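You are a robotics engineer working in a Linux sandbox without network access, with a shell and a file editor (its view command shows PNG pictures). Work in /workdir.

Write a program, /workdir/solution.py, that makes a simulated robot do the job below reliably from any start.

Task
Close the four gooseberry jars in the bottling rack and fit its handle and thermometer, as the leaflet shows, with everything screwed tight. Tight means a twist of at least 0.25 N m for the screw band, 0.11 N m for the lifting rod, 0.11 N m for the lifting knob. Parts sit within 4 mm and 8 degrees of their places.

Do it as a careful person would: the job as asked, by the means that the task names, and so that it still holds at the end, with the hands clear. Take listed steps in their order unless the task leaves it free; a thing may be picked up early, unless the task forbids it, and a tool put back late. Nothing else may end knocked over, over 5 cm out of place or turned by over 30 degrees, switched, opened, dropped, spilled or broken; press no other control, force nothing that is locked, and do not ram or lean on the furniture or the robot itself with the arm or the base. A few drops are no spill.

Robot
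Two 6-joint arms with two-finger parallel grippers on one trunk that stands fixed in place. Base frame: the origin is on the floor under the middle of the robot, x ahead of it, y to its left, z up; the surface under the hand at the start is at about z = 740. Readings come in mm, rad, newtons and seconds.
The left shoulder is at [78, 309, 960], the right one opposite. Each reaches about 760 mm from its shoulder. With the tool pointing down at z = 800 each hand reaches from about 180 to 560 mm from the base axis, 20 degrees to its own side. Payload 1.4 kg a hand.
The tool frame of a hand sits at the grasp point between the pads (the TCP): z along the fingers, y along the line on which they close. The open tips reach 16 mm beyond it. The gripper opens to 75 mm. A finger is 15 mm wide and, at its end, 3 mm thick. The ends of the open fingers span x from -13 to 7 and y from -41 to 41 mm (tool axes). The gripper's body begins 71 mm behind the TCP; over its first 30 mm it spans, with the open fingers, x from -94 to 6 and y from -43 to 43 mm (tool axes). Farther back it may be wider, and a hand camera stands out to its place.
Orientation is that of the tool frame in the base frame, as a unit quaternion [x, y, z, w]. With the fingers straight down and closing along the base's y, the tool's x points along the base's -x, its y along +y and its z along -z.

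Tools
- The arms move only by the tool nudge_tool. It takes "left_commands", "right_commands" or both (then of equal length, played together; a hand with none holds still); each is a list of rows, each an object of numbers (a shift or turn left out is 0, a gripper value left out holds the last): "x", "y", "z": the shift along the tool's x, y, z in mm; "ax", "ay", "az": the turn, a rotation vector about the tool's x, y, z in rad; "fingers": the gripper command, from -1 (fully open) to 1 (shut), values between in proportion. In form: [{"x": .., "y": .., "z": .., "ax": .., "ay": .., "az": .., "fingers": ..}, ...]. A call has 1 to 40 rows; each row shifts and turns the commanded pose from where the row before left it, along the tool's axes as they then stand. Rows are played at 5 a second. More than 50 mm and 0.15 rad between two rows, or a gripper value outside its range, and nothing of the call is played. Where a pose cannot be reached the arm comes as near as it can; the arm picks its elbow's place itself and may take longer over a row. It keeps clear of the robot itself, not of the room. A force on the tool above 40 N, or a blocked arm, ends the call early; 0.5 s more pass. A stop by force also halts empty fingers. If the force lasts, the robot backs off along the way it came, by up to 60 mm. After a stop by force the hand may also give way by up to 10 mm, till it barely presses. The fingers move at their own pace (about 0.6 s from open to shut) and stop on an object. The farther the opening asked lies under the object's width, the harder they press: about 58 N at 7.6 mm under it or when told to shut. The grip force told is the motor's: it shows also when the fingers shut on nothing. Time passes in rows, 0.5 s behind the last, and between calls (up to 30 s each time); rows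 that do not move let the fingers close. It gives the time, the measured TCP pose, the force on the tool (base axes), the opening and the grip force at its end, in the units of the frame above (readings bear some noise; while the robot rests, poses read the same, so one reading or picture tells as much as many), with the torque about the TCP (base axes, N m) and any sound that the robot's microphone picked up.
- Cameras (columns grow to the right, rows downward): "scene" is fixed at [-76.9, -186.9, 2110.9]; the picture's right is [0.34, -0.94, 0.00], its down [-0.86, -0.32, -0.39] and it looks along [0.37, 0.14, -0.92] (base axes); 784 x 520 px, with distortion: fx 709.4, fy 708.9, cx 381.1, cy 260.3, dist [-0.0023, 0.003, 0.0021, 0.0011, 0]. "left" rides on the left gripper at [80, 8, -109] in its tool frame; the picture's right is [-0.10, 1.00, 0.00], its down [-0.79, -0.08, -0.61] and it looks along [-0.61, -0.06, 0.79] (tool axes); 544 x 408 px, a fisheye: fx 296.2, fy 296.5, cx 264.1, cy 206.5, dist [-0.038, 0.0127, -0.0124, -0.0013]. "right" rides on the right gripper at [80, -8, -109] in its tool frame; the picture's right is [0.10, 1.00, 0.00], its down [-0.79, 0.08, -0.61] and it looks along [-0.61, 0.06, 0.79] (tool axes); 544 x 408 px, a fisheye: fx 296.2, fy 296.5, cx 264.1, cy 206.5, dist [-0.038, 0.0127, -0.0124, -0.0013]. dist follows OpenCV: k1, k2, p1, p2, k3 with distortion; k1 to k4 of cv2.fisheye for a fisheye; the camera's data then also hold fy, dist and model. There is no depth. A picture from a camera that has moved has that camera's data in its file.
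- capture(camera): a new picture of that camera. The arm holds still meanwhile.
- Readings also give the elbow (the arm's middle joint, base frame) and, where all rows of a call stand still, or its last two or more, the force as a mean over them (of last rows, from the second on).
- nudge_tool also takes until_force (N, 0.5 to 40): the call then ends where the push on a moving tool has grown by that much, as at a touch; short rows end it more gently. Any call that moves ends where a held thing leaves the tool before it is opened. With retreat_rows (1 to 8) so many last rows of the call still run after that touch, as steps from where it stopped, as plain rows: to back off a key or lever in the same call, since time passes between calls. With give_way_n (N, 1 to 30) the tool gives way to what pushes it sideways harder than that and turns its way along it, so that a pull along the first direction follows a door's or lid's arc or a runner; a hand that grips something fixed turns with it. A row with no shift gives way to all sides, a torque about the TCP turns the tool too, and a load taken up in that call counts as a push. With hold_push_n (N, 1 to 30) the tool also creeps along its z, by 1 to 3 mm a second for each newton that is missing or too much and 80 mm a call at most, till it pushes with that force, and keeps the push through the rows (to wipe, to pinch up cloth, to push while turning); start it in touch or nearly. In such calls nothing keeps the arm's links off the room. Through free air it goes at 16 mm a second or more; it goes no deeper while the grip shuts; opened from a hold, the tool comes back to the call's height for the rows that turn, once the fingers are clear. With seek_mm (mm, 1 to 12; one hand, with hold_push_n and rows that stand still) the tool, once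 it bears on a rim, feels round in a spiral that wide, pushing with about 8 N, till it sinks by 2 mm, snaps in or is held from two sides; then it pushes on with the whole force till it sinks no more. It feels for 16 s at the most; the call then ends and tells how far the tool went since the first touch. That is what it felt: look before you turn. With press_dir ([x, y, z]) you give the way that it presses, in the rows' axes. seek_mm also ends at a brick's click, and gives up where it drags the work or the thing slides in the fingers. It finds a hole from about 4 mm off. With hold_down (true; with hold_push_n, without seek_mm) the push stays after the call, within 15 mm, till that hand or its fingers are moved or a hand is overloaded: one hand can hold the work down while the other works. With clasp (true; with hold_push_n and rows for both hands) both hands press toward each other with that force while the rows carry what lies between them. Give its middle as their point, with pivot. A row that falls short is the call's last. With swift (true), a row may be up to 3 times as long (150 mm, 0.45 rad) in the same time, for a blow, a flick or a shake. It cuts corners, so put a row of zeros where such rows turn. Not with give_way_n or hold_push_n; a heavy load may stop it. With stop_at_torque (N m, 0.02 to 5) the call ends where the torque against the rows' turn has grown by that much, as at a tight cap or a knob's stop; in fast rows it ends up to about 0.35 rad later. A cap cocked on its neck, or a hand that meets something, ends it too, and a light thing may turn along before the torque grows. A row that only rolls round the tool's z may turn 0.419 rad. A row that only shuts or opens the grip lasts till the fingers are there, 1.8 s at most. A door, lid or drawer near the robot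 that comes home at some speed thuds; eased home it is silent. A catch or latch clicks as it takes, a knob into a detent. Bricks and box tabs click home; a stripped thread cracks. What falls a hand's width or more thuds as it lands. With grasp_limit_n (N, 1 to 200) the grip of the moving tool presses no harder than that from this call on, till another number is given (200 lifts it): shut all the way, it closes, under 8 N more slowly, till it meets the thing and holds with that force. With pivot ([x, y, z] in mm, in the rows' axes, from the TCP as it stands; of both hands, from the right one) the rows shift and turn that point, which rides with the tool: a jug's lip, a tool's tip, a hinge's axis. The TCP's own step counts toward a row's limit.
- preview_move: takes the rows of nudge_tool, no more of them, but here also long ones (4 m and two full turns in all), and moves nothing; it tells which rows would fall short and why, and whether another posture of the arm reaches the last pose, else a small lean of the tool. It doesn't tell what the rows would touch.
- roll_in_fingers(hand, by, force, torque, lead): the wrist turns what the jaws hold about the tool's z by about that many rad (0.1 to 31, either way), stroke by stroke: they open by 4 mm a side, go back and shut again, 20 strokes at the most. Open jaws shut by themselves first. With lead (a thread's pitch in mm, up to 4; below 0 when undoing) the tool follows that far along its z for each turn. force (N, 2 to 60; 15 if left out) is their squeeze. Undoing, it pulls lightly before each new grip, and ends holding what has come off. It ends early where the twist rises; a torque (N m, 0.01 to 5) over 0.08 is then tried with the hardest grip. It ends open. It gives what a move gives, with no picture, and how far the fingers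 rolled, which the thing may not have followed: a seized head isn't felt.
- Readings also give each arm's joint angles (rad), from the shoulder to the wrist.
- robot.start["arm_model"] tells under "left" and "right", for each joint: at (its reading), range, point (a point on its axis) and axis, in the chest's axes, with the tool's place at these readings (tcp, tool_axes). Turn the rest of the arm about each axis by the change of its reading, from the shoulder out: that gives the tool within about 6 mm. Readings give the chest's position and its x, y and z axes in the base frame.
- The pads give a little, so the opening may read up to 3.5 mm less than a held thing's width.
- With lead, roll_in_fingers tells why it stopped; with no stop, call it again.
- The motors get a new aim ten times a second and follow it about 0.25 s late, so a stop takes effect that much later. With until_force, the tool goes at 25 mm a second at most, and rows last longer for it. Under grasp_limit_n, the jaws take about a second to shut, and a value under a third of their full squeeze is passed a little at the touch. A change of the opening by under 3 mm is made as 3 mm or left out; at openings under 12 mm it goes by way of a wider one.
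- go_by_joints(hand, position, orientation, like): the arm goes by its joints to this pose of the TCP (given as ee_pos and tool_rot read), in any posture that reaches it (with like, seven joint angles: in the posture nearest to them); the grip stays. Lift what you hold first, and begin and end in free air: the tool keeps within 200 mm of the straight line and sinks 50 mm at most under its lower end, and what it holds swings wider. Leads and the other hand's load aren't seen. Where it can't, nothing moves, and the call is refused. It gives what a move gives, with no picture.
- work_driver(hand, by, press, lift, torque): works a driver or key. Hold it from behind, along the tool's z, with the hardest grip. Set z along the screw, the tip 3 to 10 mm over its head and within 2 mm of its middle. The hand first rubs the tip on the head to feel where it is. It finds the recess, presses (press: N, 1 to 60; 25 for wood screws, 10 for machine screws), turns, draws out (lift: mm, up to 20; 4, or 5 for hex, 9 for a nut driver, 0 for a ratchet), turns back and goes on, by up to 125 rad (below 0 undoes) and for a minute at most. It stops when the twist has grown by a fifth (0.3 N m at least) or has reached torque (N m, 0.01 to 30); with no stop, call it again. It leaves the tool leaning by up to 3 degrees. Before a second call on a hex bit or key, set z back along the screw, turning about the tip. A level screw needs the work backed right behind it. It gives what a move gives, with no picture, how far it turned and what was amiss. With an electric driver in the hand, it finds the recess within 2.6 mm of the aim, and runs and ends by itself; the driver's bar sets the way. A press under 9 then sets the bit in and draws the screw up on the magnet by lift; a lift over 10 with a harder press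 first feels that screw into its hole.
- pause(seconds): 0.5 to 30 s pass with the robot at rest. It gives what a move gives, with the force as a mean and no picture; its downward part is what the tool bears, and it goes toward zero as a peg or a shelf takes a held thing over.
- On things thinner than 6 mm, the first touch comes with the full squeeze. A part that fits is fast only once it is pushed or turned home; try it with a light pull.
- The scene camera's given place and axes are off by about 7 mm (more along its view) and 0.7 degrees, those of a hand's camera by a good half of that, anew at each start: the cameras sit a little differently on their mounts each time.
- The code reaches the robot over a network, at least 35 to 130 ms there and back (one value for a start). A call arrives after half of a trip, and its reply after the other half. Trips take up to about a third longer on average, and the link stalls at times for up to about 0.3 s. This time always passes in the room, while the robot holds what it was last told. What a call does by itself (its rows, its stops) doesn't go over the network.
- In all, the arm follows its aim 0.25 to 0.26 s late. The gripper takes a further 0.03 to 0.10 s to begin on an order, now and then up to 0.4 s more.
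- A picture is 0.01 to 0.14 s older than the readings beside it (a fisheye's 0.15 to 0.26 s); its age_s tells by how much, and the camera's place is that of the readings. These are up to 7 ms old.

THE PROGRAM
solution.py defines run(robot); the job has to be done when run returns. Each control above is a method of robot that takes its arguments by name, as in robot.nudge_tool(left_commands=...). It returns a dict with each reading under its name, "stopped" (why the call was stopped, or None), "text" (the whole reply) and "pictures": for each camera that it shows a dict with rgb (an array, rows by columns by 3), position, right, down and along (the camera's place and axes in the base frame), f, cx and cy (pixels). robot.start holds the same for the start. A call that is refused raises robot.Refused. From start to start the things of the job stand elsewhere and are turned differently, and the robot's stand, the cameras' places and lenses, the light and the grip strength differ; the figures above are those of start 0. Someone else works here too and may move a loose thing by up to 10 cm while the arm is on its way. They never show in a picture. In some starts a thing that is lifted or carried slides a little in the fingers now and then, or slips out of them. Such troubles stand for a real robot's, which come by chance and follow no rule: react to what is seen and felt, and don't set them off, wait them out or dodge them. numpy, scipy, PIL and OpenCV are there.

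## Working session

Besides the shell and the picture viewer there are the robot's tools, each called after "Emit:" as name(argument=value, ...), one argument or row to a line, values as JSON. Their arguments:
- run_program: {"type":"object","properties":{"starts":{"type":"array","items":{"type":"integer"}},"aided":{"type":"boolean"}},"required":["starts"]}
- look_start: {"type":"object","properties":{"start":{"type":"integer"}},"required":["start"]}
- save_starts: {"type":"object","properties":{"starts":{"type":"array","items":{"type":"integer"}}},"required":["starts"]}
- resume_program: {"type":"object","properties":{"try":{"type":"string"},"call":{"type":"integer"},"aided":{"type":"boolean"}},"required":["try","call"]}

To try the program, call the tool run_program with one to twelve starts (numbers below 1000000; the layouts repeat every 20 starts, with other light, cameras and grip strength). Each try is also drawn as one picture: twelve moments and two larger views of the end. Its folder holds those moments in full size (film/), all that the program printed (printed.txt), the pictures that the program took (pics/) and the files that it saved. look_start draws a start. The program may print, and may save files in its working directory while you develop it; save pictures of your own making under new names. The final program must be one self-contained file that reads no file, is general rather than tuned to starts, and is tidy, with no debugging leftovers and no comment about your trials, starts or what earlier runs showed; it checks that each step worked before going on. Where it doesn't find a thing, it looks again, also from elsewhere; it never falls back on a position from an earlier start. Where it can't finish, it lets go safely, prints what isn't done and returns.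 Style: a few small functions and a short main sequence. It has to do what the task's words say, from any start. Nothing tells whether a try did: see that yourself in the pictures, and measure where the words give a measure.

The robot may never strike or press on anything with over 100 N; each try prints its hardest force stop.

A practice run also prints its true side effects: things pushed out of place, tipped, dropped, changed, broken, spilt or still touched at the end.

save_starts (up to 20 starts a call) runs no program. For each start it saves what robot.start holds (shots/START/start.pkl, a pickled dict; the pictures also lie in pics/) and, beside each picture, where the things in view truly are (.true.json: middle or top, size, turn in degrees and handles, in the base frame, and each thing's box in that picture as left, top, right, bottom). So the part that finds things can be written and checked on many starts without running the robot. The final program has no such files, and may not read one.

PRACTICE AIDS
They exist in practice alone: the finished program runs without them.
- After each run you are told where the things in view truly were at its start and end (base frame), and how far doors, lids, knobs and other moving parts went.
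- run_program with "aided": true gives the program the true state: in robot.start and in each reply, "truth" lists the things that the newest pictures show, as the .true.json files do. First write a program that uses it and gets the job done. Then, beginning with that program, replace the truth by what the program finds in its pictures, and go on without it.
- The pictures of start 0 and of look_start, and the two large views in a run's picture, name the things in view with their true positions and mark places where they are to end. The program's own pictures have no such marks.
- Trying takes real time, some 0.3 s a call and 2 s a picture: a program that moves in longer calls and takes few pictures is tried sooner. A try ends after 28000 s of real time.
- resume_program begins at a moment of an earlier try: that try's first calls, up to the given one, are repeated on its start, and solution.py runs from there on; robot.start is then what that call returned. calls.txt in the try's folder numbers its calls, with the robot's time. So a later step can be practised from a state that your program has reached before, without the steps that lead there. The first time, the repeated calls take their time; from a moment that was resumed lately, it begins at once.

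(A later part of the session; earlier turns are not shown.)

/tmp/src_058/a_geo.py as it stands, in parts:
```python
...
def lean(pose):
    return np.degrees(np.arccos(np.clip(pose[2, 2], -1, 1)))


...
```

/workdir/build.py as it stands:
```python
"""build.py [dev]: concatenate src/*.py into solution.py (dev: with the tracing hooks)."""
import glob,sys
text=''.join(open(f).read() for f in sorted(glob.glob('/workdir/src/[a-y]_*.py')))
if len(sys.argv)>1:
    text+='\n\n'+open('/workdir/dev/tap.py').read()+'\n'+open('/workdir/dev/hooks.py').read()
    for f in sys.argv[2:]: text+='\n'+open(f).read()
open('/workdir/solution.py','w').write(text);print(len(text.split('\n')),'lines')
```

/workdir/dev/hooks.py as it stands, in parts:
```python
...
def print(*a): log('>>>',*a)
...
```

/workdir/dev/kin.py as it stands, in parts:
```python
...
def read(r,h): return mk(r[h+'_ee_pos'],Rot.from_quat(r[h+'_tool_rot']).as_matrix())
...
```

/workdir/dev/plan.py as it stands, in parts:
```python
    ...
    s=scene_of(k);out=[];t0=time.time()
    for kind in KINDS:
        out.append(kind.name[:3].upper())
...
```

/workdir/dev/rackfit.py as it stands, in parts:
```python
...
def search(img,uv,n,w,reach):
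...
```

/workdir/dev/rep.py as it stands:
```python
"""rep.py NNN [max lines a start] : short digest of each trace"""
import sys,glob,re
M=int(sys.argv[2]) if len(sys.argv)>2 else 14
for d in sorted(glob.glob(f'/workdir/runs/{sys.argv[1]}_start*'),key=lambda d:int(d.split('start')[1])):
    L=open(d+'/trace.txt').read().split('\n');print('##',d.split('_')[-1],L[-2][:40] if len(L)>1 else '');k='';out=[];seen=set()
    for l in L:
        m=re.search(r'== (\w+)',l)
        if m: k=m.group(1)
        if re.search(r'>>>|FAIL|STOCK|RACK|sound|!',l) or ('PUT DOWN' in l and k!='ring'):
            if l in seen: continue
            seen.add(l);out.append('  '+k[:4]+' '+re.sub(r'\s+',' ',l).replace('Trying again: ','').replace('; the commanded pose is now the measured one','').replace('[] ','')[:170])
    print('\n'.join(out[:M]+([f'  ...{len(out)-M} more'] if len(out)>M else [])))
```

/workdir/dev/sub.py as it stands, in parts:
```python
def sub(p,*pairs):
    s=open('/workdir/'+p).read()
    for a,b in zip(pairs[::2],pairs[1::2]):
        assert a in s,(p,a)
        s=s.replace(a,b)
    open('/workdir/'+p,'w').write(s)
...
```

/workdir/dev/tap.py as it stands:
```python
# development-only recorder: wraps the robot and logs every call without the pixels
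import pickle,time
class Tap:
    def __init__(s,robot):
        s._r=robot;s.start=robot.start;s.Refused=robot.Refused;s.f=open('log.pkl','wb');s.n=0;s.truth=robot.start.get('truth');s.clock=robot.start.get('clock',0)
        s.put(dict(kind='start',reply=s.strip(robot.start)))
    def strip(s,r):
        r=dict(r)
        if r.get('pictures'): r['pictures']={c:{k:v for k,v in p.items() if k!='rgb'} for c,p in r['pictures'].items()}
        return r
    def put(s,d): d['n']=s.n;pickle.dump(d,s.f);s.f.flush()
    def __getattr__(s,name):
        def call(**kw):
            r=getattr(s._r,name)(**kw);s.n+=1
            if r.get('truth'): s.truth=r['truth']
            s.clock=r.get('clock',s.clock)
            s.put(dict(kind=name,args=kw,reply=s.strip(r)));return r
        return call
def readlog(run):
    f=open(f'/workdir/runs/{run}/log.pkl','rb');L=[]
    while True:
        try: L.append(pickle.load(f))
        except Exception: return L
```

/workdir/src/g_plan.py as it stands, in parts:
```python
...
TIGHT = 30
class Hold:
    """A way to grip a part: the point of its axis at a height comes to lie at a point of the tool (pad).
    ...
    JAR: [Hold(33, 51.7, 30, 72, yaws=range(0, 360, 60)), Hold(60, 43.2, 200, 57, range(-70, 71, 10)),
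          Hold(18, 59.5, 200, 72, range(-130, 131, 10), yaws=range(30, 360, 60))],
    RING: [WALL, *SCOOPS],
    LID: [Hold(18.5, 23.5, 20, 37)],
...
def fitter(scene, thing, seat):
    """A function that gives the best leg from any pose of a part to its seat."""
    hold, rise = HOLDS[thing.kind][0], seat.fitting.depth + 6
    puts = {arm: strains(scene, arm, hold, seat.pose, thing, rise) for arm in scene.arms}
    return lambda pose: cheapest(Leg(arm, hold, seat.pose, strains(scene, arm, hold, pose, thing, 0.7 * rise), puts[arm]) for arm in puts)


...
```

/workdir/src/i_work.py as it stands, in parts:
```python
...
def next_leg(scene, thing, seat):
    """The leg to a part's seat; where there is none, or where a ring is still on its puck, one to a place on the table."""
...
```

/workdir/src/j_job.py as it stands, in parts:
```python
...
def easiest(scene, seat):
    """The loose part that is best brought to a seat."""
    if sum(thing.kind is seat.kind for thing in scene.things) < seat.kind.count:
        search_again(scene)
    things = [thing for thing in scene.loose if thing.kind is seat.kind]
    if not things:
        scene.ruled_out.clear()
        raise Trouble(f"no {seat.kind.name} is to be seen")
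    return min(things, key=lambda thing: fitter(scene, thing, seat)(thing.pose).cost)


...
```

View /workdir/shots/2/pics/000_scene.png

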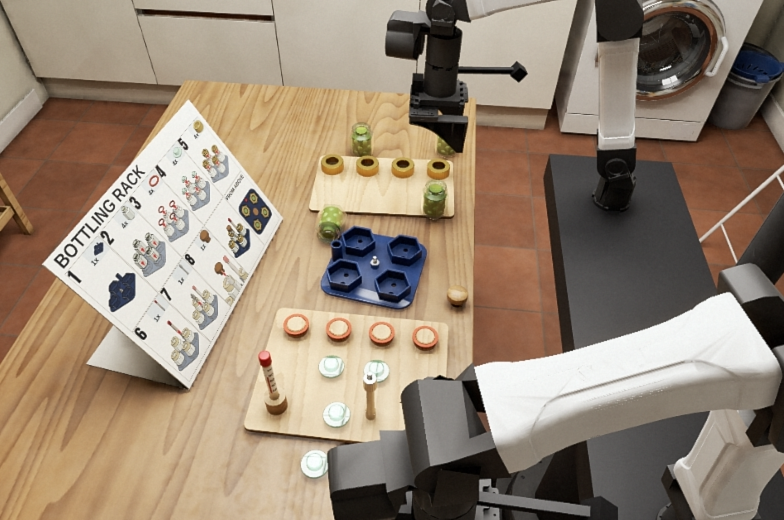

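```bash
cd /workdir; cat > /tmp/e.py <<'E'
from sub import *
sub('src/g_plan.py','''          Hold(18, 59.5, 200, 72, range(-130, 131, 10), yaws=range(30, 360, 60))],
''','''          Hold(24, 51.7, 200, 68, range(-130, 131, 10), yaws=range(0, 360, 60)),
          Hold(18, 59.5, 200, 72, range(-130, 131, 10), yaws=range(30, 360, 60))],
''')
sub('src/j_job.py','''    return min(things, key=lambda thing: fitter(scene, thing, seat)(thing.pose).cost)
''','''    return min(things, key=lambda thing: next_leg(scene, thing, seat).cost - TIGHT * (lean(thing.pose) > 45))
''','''    """The loose part that is best brought to a seat."""''','''    """The loose part that is best brought to a seat; one that lies on its side comes first, while there is room."""''')
E
dev/py /tmp/e.py; cd dev; sed -i 's/^    for kind in KINDS:/    for kind in [kd for kd in KINDS if kd.name in os.environ.get("K",kd.name)]:/' plan.py; (K=jar timeout 570 ./py plan.py 2 15 > /tmp/o1 2>&1 & K=jar timeout 570 ./py plan.py 7 > /tmp/o2 2>&1; wait); cat /tmp/o1 /tmp/o2
```

```text
2 JAR r20 r15 r100!11[2>380,-264,90]r60 r25 17
15 JAR r30 l25 r15 r55 33
7 JAR l30[1>360,80,0]l30 l20 r30 r50[1>560,-140,0]r30 59
```

```bash
cd /workdir; python build.py dev
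```

```text
2043 lines
```

Emit:
run_program(
  starts=[22,27,30,26,31,35,53,34,36,20],
  aided=true,
)

```text
start 22: the program ran to its end; ended at 2478 s after 1402 calls; force stops 0; side effects: none; picture: runs/059_start22/film.png
truly, at the start (base frame, mm): bottling rack middle [492.0, -180.0, 765.0], turned -99.0 degrees; gooseberry jar middle [388.0, -350.0, 786.0], turned -111.0 degrees; rubber ring middle [385.0, -15.0, 764.0], turned -90.0 degrees; glass lid middle [512.0, 145.0, 761.0], turned 94.0 degrees; gooseberry jar middle [370.0, -576.0, 776.0], turned -171.0 degrees; rubber ring middle [460.0, -15.0, 764.0], turned -90.0 degrees; glass lid middle [460.0, 60.0, 761.0], turned -90.0 degrees; gooseberry jar middle [594.0, -266.0, 766.0], turned -89.0 degrees; rubber ring middle [535.0, -15.0, 764.0], turned -90.0 degrees; glass lid middle [535.0, 60.0, 761.0], turned -90.0 degrees; gooseberry jar middle [569.0, -549.0, 776.0], turned 118.0 degrees; rubber ring middle [610.0, -15.0, 764.0], turned -90.0 degrees; glass lid middle [532.0, 222.0, 751.0], turned 162.0 degrees; bottling thermometer middle [610.0, 135.0, 821.0], turned -90.0 degrees; screw band middle [385.0, -480.0, 760.0], turned -87.0 degrees; screw band middle [465.0, -476.0, 760.0], turned -87.0 degrees
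truly, at the end (base frame, mm): bottling rack middle [492.0, -181.0, 765.0], turned -99.0 degrees; gooseberry jar middle [532.0, -235.0, 784.0], turned -100.0 degrees; rubber ring middle [532.0, -234.0, 820.0], turned -69.0 degrees; glass lid middle [452.0, -129.0, 824.0], turned 58.0 degrees; gooseberry jar middle [545.0, -140.0, 784.0], turned -100.0 degrees; rubber ring middle [544.0, -140.0, 820.0], turned -43.0 degrees; glass lid middle [533.0, -235.0, 824.0], turned -94.0 degrees; gooseberry jar middle [438.0, -221.0, 784.0], turned 81.0 degrees; rubber ring middle [435.0, -170.0, 762.0], turned 63.0 degrees; glass lid middle [544.0, -140.0, 824.0], turned -108.0 degrees; gooseberry jar middle [453.0, -128.0, 784.0], turned -159.0 degrees; rubber ring middle [437.0, -221.0, 820.0], turned -122.0 degrees; glass lid middle [438.0, -222.0, 824.0], turned 119.0 degrees; bottling thermometer middle [566.0, -192.0, 819.0], turned -120.0 degrees; screw band middle [438.0, -221.0, 817.0], turned 111.0 degrees; screw band middle [532.0, -235.0, 817.0], turned 111.0 degrees

start 27: the program ran to its end; ended at 2213 s after 1320 calls; force stops 0; side effects: none; picture: runs/059_start27/film.png
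truly, at the start (base frame, mm): bottling rack middle [509.0, 61.0, 765.0], turned -86.0 degrees; gooseberry jar middle [380.0, -137.0, 786.0], turned -82.0 degrees; rubber ring middle [385.0, 235.0, 764.0], turned -90.0 degrees; glass lid middle [652.0, 317.0, 761.0], turned -133.0 degrees; gooseberry jar middle [510.0, -36.0, 773.0], turned -1.0 degrees; rubber ring middle [460.0, 235.0, 764.0], turned -90.0 degrees; glass lid middle [460.0, 310.0, 761.0], turned -90.0 degrees; gooseberry jar middle [716.0, -142.0, 776.0], turned 46.0 degrees; rubber ring middle [535.0, 235.0, 764.0], turned -90.0 degrees; glass lid middle [535.0, 310.0, 761.0], turned -90.0 degrees; gooseberry jar middle [620.0, -137.0, 786.0], turned -90.0 degrees; rubber ring middle [610.0, 235.0, 764.0], turned -90.0 degrees; glass lid middle [671.0, 459.0, 751.0], turned 66.0 degrees; bottling thermometer middle [610.0, 385.0, 821.0], turned -90.0 degrees; screw band middle [359.0, -11.0, 750.0], turned 42.0 degrees; screw band middle [460.0, -233.0, 760.0], turned -90.0 degrees
truly, at the end (base frame, mm): bottling rack middle [509.0, 61.0, 765.0], turned -86.0 degrees; gooseberry jar middle [552.0, 111.0, 784.0], turned -87.0 degrees; rubber ring middle [558.0, 18.0, 820.0], turned -93.0 degrees; glass lid middle [467.0, 10.0, 824.0], turned -178.0 degrees; gooseberry jar middle [559.0, 18.0, 784.0], turned -147.0 degrees; glass lid middle [559.0, 18.0, 824.0], turned -124.0 degrees; gooseberry jar middle [458.0, 103.0, 784.0], turned 34.0 degrees; glass lid middle [554.0, 111.0, 824.0], turned -122.0 degrees; gooseberry jar middle [465.0, 11.0, 784.0], turned -29.0 degrees; rubber ring middle [458.0, 103.0, 820.0], turned 19.0 degrees; glass lid middle [459.0, 103.0, 824.0], turned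 36.0 degrees; bottling thermometer middle [585.0, 67.0, 819.0], turned -133.0 degrees; screw band middle [559.0, 18.0, 817.0], turned -127.0 degrees; screw band middle [465.0, 11.0, 817.0], turned 105.0 degrees; screw band middle [552.0, 111.0, 817.0], turned 90.0 degrees; screw band middle [458.0, 103.0, 817.0], turned 121.0 degrees

start 30: the program ran to its end; ended at 2497 s after 1377 calls; force stops 0; side effects: none; picture: runs/059_start30/film.png
truly, at the start (base frame, mm): bottling rack middle [448.0, -35.0, 765.0], turned -93.0 degrees; gooseberry jar middle [310.0, -426.0, 776.0], turned 86.0 degrees; rubber ring middle [335.0, 135.0, 764.0], turned -90.0 degrees; glass lid middle [605.0, 44.0, 751.0], turned -141.0 degrees; gooseberry jar middle [607.0, -75.0, 776.0], turned 99.0 degrees; rubber ring middle [410.0, 135.0, 764.0], turned -90.0 degrees; glass lid middle [410.0, 210.0, 761.0], turned -90.0 degrees; gooseberry jar middle [490.0, -237.0, 786.0], turned -70.0 degrees; rubber ring middle [485.0, 135.0, 764.0], turned -90.0 degrees; glass lid middle [485.0, 210.0, 761.0], turned -90.0 degrees; gooseberry jar middle [618.0, -181.0, 782.0], turned 113.0 degrees; rubber ring middle [560.0, 135.0, 764.0], turned -90.0 degrees; glass lid middle [620.0, 347.0, 751.0], turned 117.0 degrees; bottling thermometer middle [560.0, 285.0, 821.0], turned -90.0 degrees; screw band middle [397.0, -206.0, 760.0], turned -24.0 degrees; screw band middle [410.0, -333.0, 760.0], turned -90.0 degrees
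truly, at the end (base frame, mm): bottling rack middle [448.0, -35.0, 765.0], turned -93.0 degrees; gooseberry jar middle [497.0, 10.0, 784.0], turned 147.0 degrees; rubber ring middle [493.0, -85.0, 820.0], turned -111.0 degrees; glass lid middle [403.0, 14.0, 824.0], turned -155.0 degrees; gooseberry jar middle [403.0, 13.0, 784.0], turned 86.0 degrees; rubber ring middle [498.0, 10.0, 820.0], turned -111.0 degrees; glass lid middle [397.0, -81.0, 824.0], turned -130.0 degrees; gooseberry jar middle [493.0, -85.0, 784.0], turned -35.0 degrees; rubber ring middle [398.0, -81.0, 820.0], turned -79.0 degrees; glass lid middle [493.0, -86.0, 824.0], turned -121.0 degrees; gooseberry jar middle [397.0, -80.0, 784.0], turned 147.0 degrees; rubber ring middle [403.0, 14.0, 820.0], turned -133.0 degrees; glass lid middle [498.0, 9.0, 824.0], turned 80.0 degrees; bottling thermometer middle [524.0, -39.0, 819.0], turned -128.0 degrees; screw band middle [397.0, -80.0, 817.0], turned 160.0 degrees; screw band middle [403.0, 13.0, 817.0], turned 128.0 degrees

start 26: the program ran to its end; ended at 2088 s after 1135 calls; force stops 0; side effects: none; picture: runs/059_start26/film.png
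truly, at the start (base frame, mm): bottling rack middle [476.0, 139.0, 765.0], turned -97.0 degrees; gooseberry jar middle [304.0, 224.0, 776.0], turned -103.0 degrees; rubber ring middle [335.0, 335.0, 764.0], turned -90.0 degrees; glass lid middle [350.0, 477.0, 761.0], turned 23.0 degrees; gooseberry jar middle [380.0, -225.0, 776.0], turned -105.0 degrees; rubber ring middle [410.0, 335.0, 764.0], turned -90.0 degrees; glass lid middle [410.0, 410.0, 761.0], turned -90.0 degrees; gooseberry jar middle [514.0, -20.0, 786.0], turned -34.0 degrees; rubber ring middle [485.0, 335.0, 764.0], turned -90.0 degrees; glass lid middle [485.0, 410.0, 761.0], turned -90.0 degrees; gooseberry jar middle [580.0, -223.0, 776.0], turned -125.0 degrees; rubber ring middle [560.0, 335.0, 764.0], turned -90.0 degrees; glass lid middle [489.0, 525.0, 761.0], turned 140.0 degrees; bottling thermometer middle [560.0, 485.0, 821.0], turned -90.0 degrees; screw band middle [330.0, -133.0, 760.0], turned -90.0 degrees; screw band middle [410.0, -133.0, 760.0], turned -90.0 degrees
truly, at the end (base frame, mm): bottling rack middle [476.0, 139.0, 765.0], turned -97.0 degrees; gooseberry jar middle [517.0, 87.0, 784.0], turned -159.0 degrees; rubber ring middle [517.0, 87.0, 820.0], turned -128.0 degrees; glass lid middle [435.0, 192.0, 824.0], turned -75.0 degrees; gooseberry jar middle [434.0, 191.0, 784.0], turned -95.0 degrees; glass lid middle [528.0, 182.0, 824.0], turned -114.0 degrees; gooseberry jar middle [529.0, 181.0, 784.0], turned -38.0 degrees; glass lid middle [517.0, 88.0, 824.0], turned -133.0 degrees; gooseberry jar middle [424.0, 97.0, 784.0], turned -98.0 degrees; rubber ring middle [435.0, 191.0, 820.0], turned -172.0 degrees; glass lid middle [424.0, 98.0, 824.0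], turned 51.0 degrees; bottling thermometer middle [551.0, 131.0, 819.0], turned -134.0 degrees; screw band middle [529.0, 181.0, 817.0], turned 108.0 degrees; screw band middle [517.0, 87.0, 817.0], turned 108.0 degrees; screw band middle [434.0, 191.0, 817.0], turned 113.0 degrees; screw band middle [424.0, 97.0, 817.0], turned 109.0 degrees

start 31: the program ran to its end; ended at 2408 s after 1318 calls; force stops 0; side effects: none; picture: runs/059_start31/film.png
truly, at the start (base frame, mm): bottling rack middle [516.0, -75.0, 765.0], turned -84.0 degrees; gooseberry jar middle [664.0, -138.0, 776.0], turned 0.0 degrees; rubber ring middle [391.0, 108.0, 764.0], turned -84.0 degrees; glass lid middle [395.0, 329.0, 751.0], turned -74.0 degrees; gooseberry jar middle [349.0, -415.0, 786.0], turned 10.0 degrees; rubber ring middle [466.0, 117.0, 764.0], turned -84.0 degrees; glass lid middle [457.0, 191.0, 761.0], turned -84.0 degrees; gooseberry jar middle [391.0, -284.0, 786.0], turned 24.0 degrees; rubber ring middle [540.0, 125.0, 764.0], turned -84.0 degrees; glass lid middle [532.0, 200.0, 761.0], turned -84.0 degrees; gooseberry jar middle [353.0, -164.0, 776.0], turned -18.0 degrees; rubber ring middle [615.0, 134.0, 764.0], turned -84.0 degrees; glass lid middle [339.0, 221.0, 761.0], turned -84.0 degrees; bottling thermometer middle [598.0, 283.0, 821.0], turned -84.0 degrees; screw band middle [639.0, -458.0, 750.0], turned 16.0 degrees; screw band middle [457.0, -397.0, 760.0], turned -85.0 degrees
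truly, at the end (base frame, mm): bottling rack middle [516.0, -75.0, 765.0], turned -84.0 degrees; gooseberry jar middle [465.0, -33.0, 784.0], turned -24.0 degrees; glass lid middle [558.0, -22.0, 824.0], turned -110.0 degrees; gooseberry jar middle [557.0, -22.0, 784.0], turned 35.0 degrees; rubber ring middle [557.0, -22.0, 820.0], turned -98.0 degrees; glass lid middle [464.0, -33.0, 824.0], turned -105.0 degrees; gooseberry jar middle [567.0, -116.0, 784.0], turned 35.0 degrees; rubber ring middle [473.0, -127.0, 820.0], turned 46.0 degrees; glass lid middle [472.0, -127.0, 824.0], turned -114.0 degrees; gooseberry jar middle [473.0, -126.0, 784.0], turned 36.0 degrees; rubber ring middle [465.0, -32.0, 820.0], turned -75.0 degrees; glass lid middle [568.0, -116.0, 824.0], turned -123.0 degrees; bottling thermometer middle [592.0, -68.0, 819.0], turned -107.0 degrees; screw band middle [465.0, -33.0, 817.0], turned -122.0 degrees; screw band middle [567.0, -116.0, 817.0], turned 118.0 degrees; screw band middle [473.0, -126.0, 817.0], turned 115.0 degrees

start 35: the program ran to its end; ended at 2290 s after 1301 calls; force stops 0; side effects: none; picture: runs/059_start35/film.png
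truly, at the start (base frame, mm): bottling rack middle [519.0, 62.0, 765.0], turned -101.0 degrees; gooseberry jar middle [451.0, -124.0, 786.0], turned -41.0 degrees; rubber ring middle [384.0, 254.0, 764.0], turned -87.0 degrees; glass lid middle [394.0, 378.0, 761.0], turned -4.0 degrees; gooseberry jar middle [558.0, -155.0, 786.0], turned 107.0 degrees; rubber ring middle [459.0, 258.0, 764.0], turned -87.0 degrees; glass lid middle [455.0, 333.0, 761.0], turned -87.0 degrees; gooseberry jar middle [646.0, -73.0, 783.0], turned 177.0 degrees; rubber ring middle [534.0, 262.0, 764.0], turned -87.0 degrees; glass lid middle [530.0, 337.0, 761.0], turned -87.0 degrees; gooseberry jar middle [549.0, -314.0, 776.0], turned 133.0 degrees; rubber ring middle [609.0, 265.0, 764.0], turned -87.0 degrees; glass lid middle [662.0, 363.0, 752.0], turned -76.0 degrees; bottling thermometer middle [602.0, 415.0, 821.0], turned -87.0 degrees; screw band middle [360.0, -308.0, 756.0], turned 165.0 degrees; screw band middle [463.0, -239.0, 760.0], turned -86.0 degrees
truly, at the end (base frame, mm): bottling rack middle [519.0, 62.0, 765.0], turned -101.0 degrees; gooseberry jar middle [575.0, 100.0, 784.0], turned 18.0 degrees; rubber ring middle [558.0, 6.0, 820.0], turned -118.0 degrees; glass lid middle [466.0, 22.0, 824.0], turned -71.0 degrees; gooseberry jar middle [465.0, 23.0, 784.0], turned 139.0 degrees; glass lid middle [576.0, 99.0, 824.0], turned -110.0 degrees; gooseberry jar middle [481.0, 116.0, 784.0], turned 139.0 degrees; rubber ring middle [465.0, 23.0, 820.0], turned -131.0 degrees; glass lid middle [558.0, 6.0, 824.0], turned -121.0 degrees; gooseberry jar middle [557.0, 7.0, 784.0], turned -163.0 degrees; rubber ring middle [482.0, 116.0, 820.0], turned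 -135.0 degrees; glass lid middle [483.0, 116.0, 824.0], turned -123.0 degrees; bottling thermometer middle [593.0, 48.0, 819.0], turned -128.0 degrees; screw band middle [557.0, 7.0, 817.0], turned 60.0 degrees; screw band middle [575.0, 100.0, 817.0], turned 132.0 degrees; screw band middle [465.0, 23.0, 817.0], turned 114.0 degrees

start 53: the program ran to its end; ended at 3420 s after 2074 calls; force stops 0; side effects: none; picture: runs/059_start53/film.png
truly, at the start (base frame, mm): bottling rack middle [458.0, -62.0, 765.0], turned -90.0 degrees; gooseberry jar middle [375.0, -257.0, 786.0], turned -99.0 degrees; rubber ring middle [335.0, 135.0, 764.0], turned -90.0 degrees; glass lid middle [281.0, 301.0, 752.0], turned -100.0 degrees; gooseberry jar middle [584.0, -226.0, 786.0], turned -9.0 degrees; rubber ring middle [410.0, 135.0, 764.0], turned -90.0 degrees; glass lid middle [410.0, 210.0, 761.0], turned -90.0 degrees; gooseberry jar middle [604.0, -128.0, 776.0], turned 164.0 degrees; rubber ring middle [485.0, 135.0, 764.0], turned -90.0 degrees; glass lid middle [485.0, 210.0, 761.0], turned -90.0 degrees; gooseberry jar middle [299.0, -162.0, 776.0], turned 87.0 degrees; rubber ring middle [560.0, 135.0, 764.0], turned -90.0 degrees; glass lid middle [500.0, 377.0, 751.0], turned -165.0 degrees; bottling thermometer middle [560.0, 285.0, 821.0], turned -90.0 degrees; screw band middle [386.0, -421.0, 750.0], turned 176.0 degrees; screw band middle [410.0, -333.0, 760.0], turned -90.0 degrees
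truly, at the end (base frame, mm): bottling rack middle [457.0, -62.0, 765.0], turned -91.0 degrees; gooseberry jar middle [503.0, -108.0, 784.0], turned -30.0 degrees; rubber ring middle [503.0, -109.0, 820.0], turned 146.0 degrees; glass lid middle [411.0, -14.0, 824.0], turned -148.0 degrees; gooseberry jar middle [504.0, -14.0, 784.0], turned 29.0 degrees; rubber ring middle [451.0, 9.0, 761.0], turned 159.0 degrees; glass lid middle [409.0, -109.0, 824.0], turned -136.0 degrees; gooseberry jar middle [411.0, -14.0, 784.0], turned -153.0 degrees; rubber ring middle [410.0, -108.0, 820.0], turned -139.0 degrees; glass lid middle [502.0, -108.0, 824.0], turned -117.0 degrees; gooseberry jar middle [409.0, -108.0, 784.0], turned 28.0 degrees; rubber ring middle [505.0, -14.0, 820.0], turned -128.0 degrees; glass lid middle [503.0, -14.0, 824.0], turned 153.0 degrees; bottling thermometer middle [533.0, -62.0, 819.0], turned -128.0 degrees; screw band middle [504.0, -14.0, 817.0], turned 40.0 degrees; screw band middle [411.0, -14.0, 816.0], turned 63.0 degrees

start 34: the program ran to its end; ended at 4773 s after 3154 calls; force stops 0; side effects: none; picture: runs/059_start34/film.png
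truly, at the start (base frame, mm): bottling rack middle [536.0, -171.0, 765.0], turned -87.0 degrees; gooseberry jar middle [419.0, -378.0, 786.0], turned -46.0 degrees; rubber ring middle [385.0, -15.0, 764.0], turned -90.0 degrees; glass lid middle [390.0, 192.0, 755.0], turned 163.0 degrees; gooseberry jar middle [370.0, -186.0, 776.0], turned -176.0 degrees; rubber ring middle [460.0, -15.0, 764.0], turned -90.0 degrees; glass lid middle [460.0, 60.0, 761.0], turned -90.0 degrees; gooseberry jar middle [552.0, -407.0, 786.0], turned 178.0 degrees; rubber ring middle [535.0, -15.0, 764.0], turned -90.0 degrees; glass lid middle [535.0, 60.0, 761.0], turned -90.0 degrees; gooseberry jar middle [636.0, -351.0, 786.0], turned -45.0 degrees; rubber ring middle [610.0, -15.0, 764.0], turned -90.0 degrees; glass lid middle [513.0, 213.0, 751.0], turned 94.0 degrees; bottling thermometer middle [610.0, 135.0, 821.0], turned -90.0 degrees; screw band middle [376.0, -544.0, 757.0], turned -152.0 degrees; screw band middle [460.0, -483.0, 760.0], turned -90.0 degrees
truly, at the end (base frame, mm): bottling rack middle [536.0, -171.0, 765.0], turned -87.0 degrees; gooseberry jar middle [324.0, -305.0, 766.0], turned -89.0 degrees; glass lid middle [489.0, -221.0, 824.0], turned 47.0 degrees; gooseberry jar middle [490.0, -220.0, 784.0], turned 153.0 degrees; glass lid middle [585.0, -214.0, 824.0], turned -97.0 degrees; gooseberry jar middle [585.0, -214.0, 784.0], turned -89.0 degrees; rubber ring middle [490.0, -221.0, 820.0], turned -166.0 degrees; gooseberry jar middle [486.0, -126.0, 784.0], turned -27.0 degrees; rubber ring middle [486.0, -126.0, 820.0], turned 152.0 degrees; glass lid middle [485.0, -126.0, 824.0], turned 68.0 degrees; bottling thermometer middle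 [611.0, -167.0, 819.0], turned -111.0 degrees; screw band middle [585.0, -214.0, 817.0], turned 94.0 degrees; screw band middle [579.0, -48.0, 760.0], turned 45.0 degrees; screw band middle [356.0, -305.0, 766.0], turned 91.0 degrees; screw band middle [573.0, -119.0, 774.0], turned -90.0 degrees; lifting rod middle [549.0, -158.0, 772.0], turned 162.0 degrees

start 36: the program ran to its end; ended at 1933 s after 1137 calls; force stops 0; side effects: none; picture: runs/059_start36/film.png
truly, at the start (base frame, mm): bottling rack middle [511.0, -197.0, 765.0], turned -88.0 degrees; gooseberry jar middle [446.0, -582.0, 776.0], turned -54.0 degrees; rubber ring middle [385.0, -15.0, 764.0], turned -90.0 degrees; glass lid middle [651.0, -148.0, 751.0], turned -98.0 degrees; gooseberry jar middle [481.0, -355.0, 786.0], turned -84.0 degrees; rubber ring middle [460.0, -15.0, 764.0], turned -90.0 degrees; glass lid middle [460.0, 60.0, 761.0], turned -90.0 degrees; gooseberry jar middle [693.0, -376.0, 776.0], turned 173.0 degrees; rubber ring middle [535.0, -15.0, 764.0], turned -90.0 degrees; glass lid middle [535.0, 60.0, 761.0], turned -90.0 degrees; gooseberry jar middle [361.0, -211.0, 776.0], turned 135.0 degrees; rubber ring middle [610.0, -15.0, 764.0], turned -90.0 degrees; glass lid middle [603.0, 216.0, 751.0], turned -144.0 degrees; bottling thermometer middle [610.0, 135.0, 821.0], turned -90.0 degrees; screw band middle [679.0, -554.0, 750.0], turned -19.0 degrees; screw band middle [460.0, -483.0, 760.0], turned -90.0 degrees
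truly, at the end (base frame, mm): bottling rack middle [511.0, -197.0, 765.0], turned -88.0 degrees; gooseberry jar middle [466.0, -246.0, 784.0], turned -29.0 degrees; rubber ring middle [560.0, -243.0, 820.0], turned 161.0 degrees; glass lid middle [466.0, -246.0, 824.0], turned -66.0 degrees; gooseberry jar middle [560.0, -243.0, 784.0], turned -29.0 degrees; rubber ring middle [556.0, -147.0, 820.0], turned -105.0 degrees; glass lid middle [560.0, -243.0, 824.0], turned -96.0 degrees; gooseberry jar middle [462.0, -153.0, 784.0], turned 151.0 degrees; rubber ring middle [465.0, -245.0, 820.0], turned 173.0 degrees; glass lid middle [555.0, -147.0, 824.0], turned -118.0 degrees; gooseberry jar middle [555.0, -148.0, 784.0], turned 152.0 degrees; rubber ring middle [463.0, -153.0, 820.0], turned -147.0 degrees; glass lid middle [463.0, -153.0, 824.0], turned -169.0 degrees; bottling thermometer middle [586.0, -194.0, 819.0], turned -116.0 degrees; screw band middle [462.0, -153.0, 817.0], turned -153.0 degrees; screw band middle [560.0, -243.0, 817.0], turned 94.0 degrees

start 20: the program ran to its end; ended at 1881 s after 1140 calls; force stops 0; side effects: none; picture: runs/059_start20/film.png
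truly, at the start (base frame, mm): bottling rack middle [437.0, -76.0, 765.0], turned -94.0 degrees; gooseberry jar middle [324.0, -470.0, 776.0], turned 68.0 degrees; rubber ring middle [285.0, 85.0, 764.0], turned -90.0 degrees; glass lid middle [255.0, 27.0, 752.0], turned 80.0 degrees; gooseberry jar middle [611.0, -277.0, 776.0], turned 149.0 degrees; rubber ring middle [360.0, 85.0, 764.0], turned -90.0 degrees; glass lid middle [360.0, 160.0, 761.0], turned -90.0 degrees; gooseberry jar middle [527.0, -476.0, 776.0], turned 65.0 degrees; rubber ring middle [435.0, 85.0, 764.0], turned -90.0 degrees; glass lid middle [435.0, 160.0, 761.0], turned -90.0 degrees; gooseberry jar middle [249.0, -190.0, 776.0], turned -98.0 degrees; rubber ring middle [510.0, 85.0, 764.0], turned -90.0 degrees; glass lid middle [380.0, 293.0, 752.0], turned -110.0 degrees; bottling thermometer middle [510.0, 235.0, 821.0], turned -90.0 degrees; screw band middle [257.0, -346.0, 760.0], turned -45.0 degrees; screw band middle [360.0, -383.0, 760.0], turned -90.0 degrees
truly, at the end (base frame, mm): bottling rack middle [437.0, -76.0, 765.0], turned -94.0 degrees; gooseberry jar middle [481.0, -127.0, 784.0], turned 148.0 degrees; rubber ring middle [481.0, -127.0, 820.0], turned -99.0 degrees; glass lid middle [481.0, -126.0, 824.0], turned 34.0 degrees; gooseberry jar middle [611.0, -277.0, 776.0], turned 149.0 degrees; rubber ring middle [488.0, -32.0, 820.0], turned -104.0 degrees; glass lid middle [488.0, -31.0, 824.0], turned -76.0 degrees; gooseberry jar middle [487.0, -32.0, 784.0], turned 143.0 degrees; rubber ring middle [434.0, 86.0, 764.0], turned -90.0 degrees; glass lid middle [435.0, 161.0, 761.0], turned -90.0 degrees; gooseberry jar middle [282.0, -128.0, 776.0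], turned -95.0 degrees; rubber ring middle [509.0, 86.0, 764.0], turned -90.0 degrees; glass lid middle [380.0, 294.0, 752.0], turned -110.0 degrees; bottling thermometer middle [514.0, -82.0, 819.0], turned -114.0 degrees; screw band middle [257.0, -346.0, 760.0], turned -45.0 degrees; screw band middle [487.0, -32.0, 817.0], turned 127.0 degrees
```

```bash
cd /workdir; python dev/rep.py 059 16
```

```text
## start20 1140  1881 end cpu 158
  jar  123 257 inspect FAIL jar [ 252.4 -187.5 770.1] [0.08, array([ 250.7, -156.1, 789.3]), 26] 
  jar  123 257 >>> the jar is not where it was.
  jar  132 270 >>> the left hand cannot reach [234. 107. 975.].
  jar  140 280 >>> the left hand cannot reach [234. 107. 975.].
  jar  148 291 >>> the left hand cannot reach [234. 107. 975.].
  jar  156 302 >>> the left hand cannot reach [234. 107. 975.].
  jar  164 312 >>> the left hand cannot reach [234. 107. 975.].
  jar  172 322 >>> the left hand cannot reach [234. 107. 975.].
  jar  180 333 >>> the left hand cannot reach [234. 107. 975.].
  jar  188 343 >>> the left hand cannot reach [234. 107. 975.].
  jar  196 353 >>> the left hand cannot reach [234. 107. 975.].
  jar  204 364 >>> the left hand cannot reach [234. 107. 975.].
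  jar  212 374 >>> the left hand cannot reach [234. 107. 975.].
  jar  220 384 >>> the left hand cannot reach [234. 107. 975.].
  jar  228 395 >>> the left hand cannot reach [234. 107. 975.].
  jar  236 405 >>> the left hand cannot reach [234. 107. 975.].
  ...30 more
## start22 1402  2478 end cpu 392
  jar  124 264 >>> the jar is no longer under the hand.
  jar  128 280 inspect FAIL jar [ 592.2 -269.3 763.5] [0.1, array([ 636.7, -245.2, 795.9]), 80] 
  jar  128 280 >>> the jar is not where it was.
  jar  161 319 STOCK jar(643,-245,89)
  jar  183 395 PUT DOWN jar [ 379.8 -299.7 779.2] lean 1
  ring  438 804 >>> the ring does not go over the lip.
  ring  442 810 RACK found [-0.5 -0.3 0.1][ 0. 0. -0.] [np.float64(0.95), np.float64(0.46), np.float64(0.36), np.float64(0.89)]
  ring  460 844 >>> the ring does not go over the lip.
  ring  464 849 RACK found [0.1 0.3 0. ][ 0. -0. 0.1] [np.float64(0.95), np.float64(0.43), np.float64(0.37), np.float64(0.85)]
  ring  481 882 >>> the ring does not go over the lip.
  ring  485 888 RACK found [-0.1 -0.3 -0. ][-0. 0. 0.1] [np.float64(0.97), np.float64(0.32), np.float64(0.37), np.float64(0.86)]
  ring  491 900 >>> the ring does not seem to sit right.
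  ring  495 906 RACK found [ 0.1 -0.1 -0. ][ 0. -0. -0.1] [np.float64(1.0), np.float64(0.43), np.float64(0.35), np.float64(0.84)]
  ring  512 936 >>> the ring does not go over the lip.
  ring  516 942 RACK found [0.2 1.2 0. ][-0. -0. 0.2] [np.float64(1.0), np.float64(0.39), np.float64(0.41), np.float64(0.77)]
  ring  534 974 >>> the ring does not seem to sit right.
  ...19 more
## start26 1135  2088 end cpu 309
  ring  255 500 >>> the fingers did not get the ring.
  knob 1006 1789 PUT DOWN knob [360.3 461.9 774.4] lean 105
  knob 1134 2085 >>> All done.
## start27 1320  2213 end cpu 243
  jar  93 221 PUT DOWN jar [359.9 81.5 775.3] lean 0
  ring  420 719 ! left stopped in row 4 (left hand): the held thing left the tool [598.4 262.7 787. ]
  ring  423 722 >>> the fingers did not get the ring.
  ring  465 790 >>> the fingers did not get the ring.
  knob 1064 1784 >>> the knob is no longer under the hand.
  knob 1068 1790 inspect FAIL knob [499.4 387.1 769.8] [0.15, array([472.2, 394.5, 734.8]), 75] 
  knob 1068 1790 >>> the knob is not where it was.
  knob 1172 1918 >>> the knob does not go in.
  knob 1181 1934 PUT DOWN knob [358.4 138.3 764.5] lean 90
  knob 1319 2209 >>> All done.
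## start30 1377  2497 end cpu 433
  jar  171 317 RACK found [ 0.2 -0.4 0. ][ 0. 0. -0.3] [np.float64(0.95), np.float64(0.45), np.float64(0.32), np.float64(0.72)]
  ring  341 633 ! left stopped in row 2 (left hand): the held thing left the tool [470.4 176.5 793.9]
  ring  342 634 >>> the ring has slipped.
  ring  360 667 >>> the fingers did not get the ring.
  ring  378 708 >>> the fingers did not get the ring.
  rod  990 1670 >>> the rod does not go in.
  rod  998 1681 PUT DOWN rod [440.4 219.9 860.2] lean 0
  knob 1157 2047 PUT DOWN knob [342.6 403.1 761.7] lean 105
  knob 1175 2100 ! left stopped in row 5 (left hand): the held thing left the tool [368.8 419.7 862.3]
  knob 1175 2100 >>> the left hand was stopped on its way.
  knob 1177 2103 >>> the knob has slipped.
  knob 1181 2109 inspect FAIL knob [301.9 459.7 768.5] [0.15, array([296.4, 491. , 747.3]), 69] 
  knob 1181 2109 >>> the knob is not where it was.
  knob 1376 2492 >>> All done.
## start31 1318  2408 end cpu 419
  jar  133 279 ! right stopped in row 8 (right hand): the held thing left the tool [ 476.8 -123.9 878.5]
  jar  133 279 >>> the right hand was stopped on its way.
  jar  135 282 >>> the jar has slipped.
  jar  139 287 inspect FAIL jar [ 359.1 -299.5 780.2] [0.08, array([ 390.4, -285.8, 778.5]), 110] 
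  jar  139 287 >>> the jar is not where it was.
  jar  172 326 STOCK jar(402,-165,92)
  jar  195 407 PUT DOWN jar [ 342.3 -180.5 776.2] lean 1
  ring  461 843 >>> the ring does not go over the lip.
  ring  465 848 RACK found [-0. 0. -0.][0. 0. 0.] [np.float64(0.89), np.float64(0.42), np.float64(0.32), np.float64(0.88)]
  knob 1174 2086 PUT DOWN knob [438.7 356.4 761. ] lean 105
  knob 1317 2404 >>> All done.
## start34 3154  4773 end cpu 782
  band  716 1174 >>> the band does not seem to sit right.
  band  720 1182 >>> the rack is not to be seen.
  band  724 1189 RACK found [0.6 1.2 0. ][ 0. -0. 1.] [np.float64(0.99), np.float64(0.35), np.float64(0.38), np.float64(0.58)]
  band  730 1201 >>> the band does not seem to sit right.
  band  734 1208 RACK found [1.2 2.3 0. ][ 0. 0. -1.1] [np.float64(0.36), np.float64(0.49), np.float64(1.0), np.float64(0.29)]
  band  762 1239 >>> the band does not seem to sit right.
  band  766 1247 RACK found [-0.4 -0.3 -0.1][-0. -0. 0.1] [np.float64(1.0), np.float64(0.38), np.float64(1.0), np.float64(0.66)]
  band  828 1321 >>> the band does not go in.
  band  836 1337 PUT DOWN band [ 399.2 -297.8 796.3] lean 9
  band  859 1372 >>> the rack is not to be seen.
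  band  867 1385 PUT DOWN band [ 367.2 -299.5 769.4] lean 2
  band  871 1392 inspect FAIL band [ 367.2 -299.5 769.4] [0.1, array([ 364.6, -299.4, 750. ]), 0] 
  band  871 1392 >>> the band is not where it was.
  band  905 1431 STOCK ban(734,-190,15)
  band  931 1471 >>> the band does not seem to sit right.
  band  935 1479 RACK found [-1.4 -3.2 0.1][0. 0. 0.1] [np.float64(0.99), np.float64(0.99), np.float64(0.25), np.float64(0.54)]
  ...192 more
## start35 1301  2290 end cpu 386
  ring  195 400 >>> the fingers did not get the ring.
  band  602 992 >>> the band does not seem to sit right.
  band  606 996 RACK found [ 4.6 -0.6 -0. ][-0. -0. 0.5] [np.float64(0.97), np.float64(0.4), np.float64(0.96), np.float64(0.75)]
  band  668 1071 >>> the band does not seem to sit right.
  band  673 1081 RACK found [-4.9 0.4 0. ][ 0. 0. -0.4] [np.float64(0.97), np.float64(0.38), np.float64(0.24), np.float64(0.57)]
  band  698 1110 >>> the band does not seem to sit right.
  band  702 1115 RACK found [ 0. -0.3 -0. ][-0. 0. -0.1] [np.float64(0.4), np.float64(0.91), np.float64(0.42), np.float64(0.58)]
  knob 1173 1990 PUT DOWN knob [518.8 415.4 770.7] lean 105
  knob 1300 2286 >>> All done.
## start36 1137  1933 end cpu 206
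  ring  188 362 >>> the fingers did not get the ring.
  knob 1136 1929 >>> All done.
## start53 2074  3420 end cpu 464
  jar  182 327 >>> the jar does not go in.
  jar  190 338 PUT DOWN jar [339.6 60.4 792.3] lean 0
  ring  351 616 >>> the fingers did not get the ring.
  ring  369 641 >>> the fingers did not get the ring.
  ring  415 718 >>> the ring does not seem to sit right.
  ring  419 724 RACK found [ 0.4 -0.9 0.1][ 0. 0. -0.] [np.float64(0.94), np.float64(0.38), np.float64(0.28), np.float64(0.84)]
  ring  423 730 inspect FAIL ring [505.2 -9. 820.4] [0.15, array([501.6, -8.9, 811.6]), 2] 
  ring  423 730 >>> the ring is not where it was.
  ring  456 768 STOCK rin(225,-189,50)
  ring  460 788 inspect FAIL ring [ 224.9 -189.3 743.8] [0.01, array([ 225.5, -182.6, 747.8]), 17] 
  ring  460 788 >>> the ring is not where it was.
  ring  494 827 STOCK rin(230,263,31)
  ring  499 850 inspect FAIL ring [229.6 263.3 747.8] [0.02, array([235.1, 259.5, 734.9]), 33] 
  ring  499 850 >>> the ring is not where it was.
  ring  532 888 STOCK rin(226,-272,34)
  ring  536 910 inspect FAIL ring [ 226.4 -271.8 752.4] [0.03, array([ 233. , -270.5, 739.4]), 38] 
  ...65 more
```

```bash
cd /workdir
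awk '$1>=405 && $1<=482' runs/059_start22/trace.txt | cut -c1-175 | grep -v "refine\|rack \["; echo; awk '$1>=395 && $1<=423' runs/059_start53/trace.txt | cut -c1-175| grep -v "refine\|rack \["; echo;  awk '$1>=440 && $1<=490' runs/059_start31/trace.txt | cut -c1-175| grep -v "refine\|rack \["
```

```text
 408   762   at r pitch 0 [-1.3 -1.1  0.5][-0.1  0.4 -0.1] F [-1.9 -0.5  3.8]
 410   764   load w 5.0 pad [ -0.4 -19.3  15.9] [-0.7 -0.   0.7][ 2. -0.  0.] share 0.15 truth[342.0, -200.0, 742.0]740.0 y-102.0 t0
 414   769   load w 5.0 pad [  0.4 -19.5  15. ] [ 0.8 -0.2 -0.9][1.4 1.5 0. ] share 0.22 truth[438.0, -220.0, 852.0]849.0 y-115.0 t1
 414   769   aim [ 436.2 -217.8  818.4] [-0. -0. -0.] share 0.22
 418   774    press 0 from [0.9 0.5 8.4] to [1.1 1.5 3.6] F [0.  0.6 1.1] w 5.0
 422   777   seated 0.40 [1.2 4.7 0. ] truth[438.0, -215.0, 821.0]815.0 y-114.0 t8
 422   777   stroke r pitch 5 n 25
 424   781   seated 0.31 [0.9 4.9 0.3] truth[438.0, -215.0, 821.0]815.0 y-114.0 t8
 432   791   neck w 43.5
 435   801   neck w 47.2
 435   801   let go w 47.2
 438   804 >>> Trying again: the ring does not go over the lip.
 442   810   RACK found [-0.5 -0.3  0.1][ 0.  0. -0.] [np.float64(0.95), np.float64(0.46), np.float64(0.36), np.float64(0.89)]
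 446   817 inspect ring r [ 437.6 -214.3  821.6] lean 5.6 yaw -13 moved [1.8 3.9 3. ] score 0.56 elbow 1.36 1.59 truth[439.0, -215.0, 821.0]815.0 y-111.0 t8
 446   817   stroke r pitch 5 n 25
 448   822   seated 0.34 [1.3 4.8 0.2] truth[439.0, -215.0, 821.0]815.0 y-111.0 t8
 454   830   neck w 43.4
 457   840   neck w 47.4
 457   840   let go w 47.4
 460   844 >>> Trying again: the ring does not go over the lip.
 464   849   RACK found [0.1 0.3 0. ][ 0.  -0.   0.1] [np.float64(0.95), np.float64(0.43), np.float64(0.37), np.float64(0.85)]
 468   856 inspect ring r [ 438.4 -214.3  820.6] lean 5.3 yaw -0 moved [2.4 3.7 2.1] score 0.49 elbow 1.36 1.58 truth[439.0, -216.0, 821.0]816.0 y-113.0 t7
 468   856   stroke r pitch 5 n 25
 470   861   seated 0.39 [2.  4.8 0. ] truth[439.0, -216.0, 821.0]816.0 y-113.0 t7
 475   869   neck w 42.9
 478   879   neck w 47.2
 478   879   let go w 47.2
 481   882 >>> Trying again: the ring does not go over the lip.

 396   693   seated 0.62 [-1.4 -0.3 -0. ] truth[505.0, -15.0, 820.0]818.0 y-151.0 t0
 396   693   stroke r pitch 25 n 18
 398   696   seated 0.55 [-0.5 -1.6 -0.3] truth[505.0, -15.0, 820.0]818.0 y-151.0 t0
 406   706   neck w 40.6
 411   715   neck w 42.8
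 411   715   let go w 42.8
 415   718   seated 0.11 [-4.6 -2.1 -0.2] 
 415   718 >>> Trying again: the ring does not seem to sit right.
 419   724   RACK found [ 0.4 -0.9  0.1][ 0.  0. -0.] [np.float64(0.94), np.float64(0.38), np.float64(0.28), np.float64(0.84)]
 423   730 inspect FAIL ring [505.2  -9.  820.4] [0.15, array([501.6,  -8.9, 811.6]), 2] 
 423   730 >>> Trying again: the ring is not where it was.

 442   810    press 0 from [-1.5 -0.5  6.9] to [-0.7  0.8  1.2] F [-0.5 -0.6  1.7] w 5.4
 446   814   seated 0.45 [-4.1  3.1  0.2] truth[469.0, -126.0, 821.0]816.0 y-73.0 t7
 446   814   stroke r pitch 0 n 24
 448   817   seated 0.39 [-4.1  3.5  0.1] truth[469.0, -126.0, 821.0]816.0 y-73.0 t7
 454   828   neck w 45.6
 458   839   neck w 47.5
 458   839   let go w 47.5
 461   843 >>> Trying again: the ring does not go over the lip.
 465   848   RACK found [-0.  0. -0.][0. 0. 0.] [np.float64(0.89), np.float64(0.42), np.float64(0.32), np.float64(0.88)]
 469   854 inspect ring r [ 469.3 -121.   819.4] lean 11.0 yaw 5 moved [-4.5  6.4  1.2] score 0.56 elbow 1.22 1.15 truth[469.0, -123.0, 821.0]813.0 y-55.0 t12
 469   854   leg r hold 0 cost 52.9 to [ 473.5 -127.2  818.2]
 476   868   at r pitch 5 [-0.3  0.7 -2.5][ 0.1 -0.  -0.1] F [ 0.1 -0.1  0.8]
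 478   871   load w 5.9 pad [ -2.  -19.1  11.8] [-3.2  0.2 -0. ][5.2 4.7 0. ] share 0.09 truth[468.0, -126.0, 822.0]818.0 y-45.0 t4
 482   877   load w 5.9 pad [ -1.6 -19.3  11.5] [ 0.5 -0.1 -0.3][1.7 1.2 0. ] share 0.16 truth[473.0, -129.0, 856.0]853.0 y45.0 t2
 482   877   aim [ 473.6 -126.2  818.2] [-0. -0.  0.] share 0.21
 486   881    press 0 from [ 0.5 -0.4  6.3] to [ 1.4 -0.   5.2] F [-0.2  0.1  2.4] w 5.9
 490   885   seated 0.56 [0.5 0.8 0.4] truth[473.0, -127.0, 820.0]818.0 y45.0 t0
 490   885   stroke r pitch 0 n 24
```

```bash
cd /workdir; cat > /tmp/a.py <<'E'
import re,glob,numpy as np
for d in sorted(glob.glob('/workdir/runs/059_*')):
    t=open(d+'/trace.txt').read();t=t[t.index('== ring'):t.index('== lid')];L=t.split('\n');out=[]
    for i,l in enumerate(L):
        if 'neck w' in l: out.append(l.split()[-1])
        if 'seated' in l:
            m=re.search(r'seated ([\d.]+).*?(t\d+)?$',l);out.append(f"[{m.group(1)} {m.group(2)}]")
        if '== ring' in l: out.append('|')
    print(d[-2:],' '.join(out)[:330])
E
python /tmp/a.py
```

```text
20 | [0.63 t0] [0.63 t0] 43.7 44.1 [0.62 t0] | [0.52 t4] [0.45 t4] 42.9 42.5 [0.65 t0]
22 | [0.53 t0] [0.50 t0] 42.9 42.4 [0.55 t0] | [0.61 t0] [0.53 t0] 43.2 43.4 [0.64 t0] | [0.40 t8] [0.31 t8] 43.5 47.2 [0.34 t8] 43.4 47.4 [0.39 t7] 42.9 47.2 [0.18 t8] [0.38 t8] 43.2 47.4 [0.35 t7] 42.9 44.6 [0.16 None] [0.43 t5] [0.30 t5] 43.4 43.0 [0.48 t0] |
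26 | [0.61 t0] [0.62 t0] 42.8 42.5 [0.59 t0] | [0.60 t0] [0.63 t0] 42.8 42.9 [0.60 t0] | [0.61 t0] [0.45 t0] 43.2 43.7 [0.57 t0] | [0.58 t0] [0.53 t0] 43.1 43.1 [0.56 t0]
27 | [0.63 t0] [0.58 t0] 43.5 43.2 [0.59 t0] | [0.59 t0] [0.60 t0] 42.9 42.7 [0.60 t0] | [0.62 t0] [0.61 t0] 43.7 43.5 [0.58 t0] | [0.55 t5] [0.50 t5] 43.5 42.9 [0.61 t0]
30 | [0.60 t0] [0.64 t0] 42.8 42.8 [0.61 t0] | [0.63 t0] [0.62 t0] 42.5 42.8 [0.60 t0] | [0.53 t0] [0.48 t0] 43.5 43.2 [0.53 t0] | [0.59 t0] [0.63 t0] 43.5 43.9 [0.60 t0]
31 | [0.52 t5] [0.30 t5] 43.5 43.7 [0.63 t0] | [0.60 t0] [0.48 t0] 43.5 43.7 [0.61 t0] | [0.45 t7] [0.39 t7] 45.6 47.5 [0.56 t0] [0.48 t0] 43.2 43.5 [0.53 t0] | [0.46 t6] [0.47 t6] 43.7 43.5 [0.56 t0]
34 | [0.58 t0] [0.55 t0] 43.7 43.5 [0.61 t0] | [0.60 t0] [0.54 t0] 43.5 43.5 [0.60 t0] | [0.58 t0] [0.42 t0] 43.5 43.5 [0.59 t0] | [0.49 t5] [0.47 t5] 42.4 42.7 [0.55 t0]
35 | [0.65 t0] [0.57 t0] 42.9 42.9 [0.56 t0] | [0.62 t0] [0.61 t0] 43.5 43.5 [0.63 t0] | [0.61 t0] [0.59 t0] 43.5 43.6 [0.61 t0] | [0.51 t5] [0.50 t5] 43.1 43.1 [0.58 t0]
36 | [0.59 t0] [0.62 t0] 43.2 42.9 [0.62 t0] | [0.60 t0] [0.59 t0] 42.6 42.9 [0.62 t0] | [0.56 t0] [0.41 t0] 42.9 42.6 [0.50 t0] | [0.52 t6] [0.40 t6] 42.9 43.5 [0.48 t0]
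53 | [0.63 t0] [0.62 t0] 44.0 43.7 [0.62 t0] | [0.62 t0] [0.55 t0] 40.6 42.8 [0.11 None] [0.56 t4] [0.46 t4] 42.6 42.8 [0.67 t0] | [0.47 t5] [0.49 t5] 43.1 42.8 [0.58 t0] |
```

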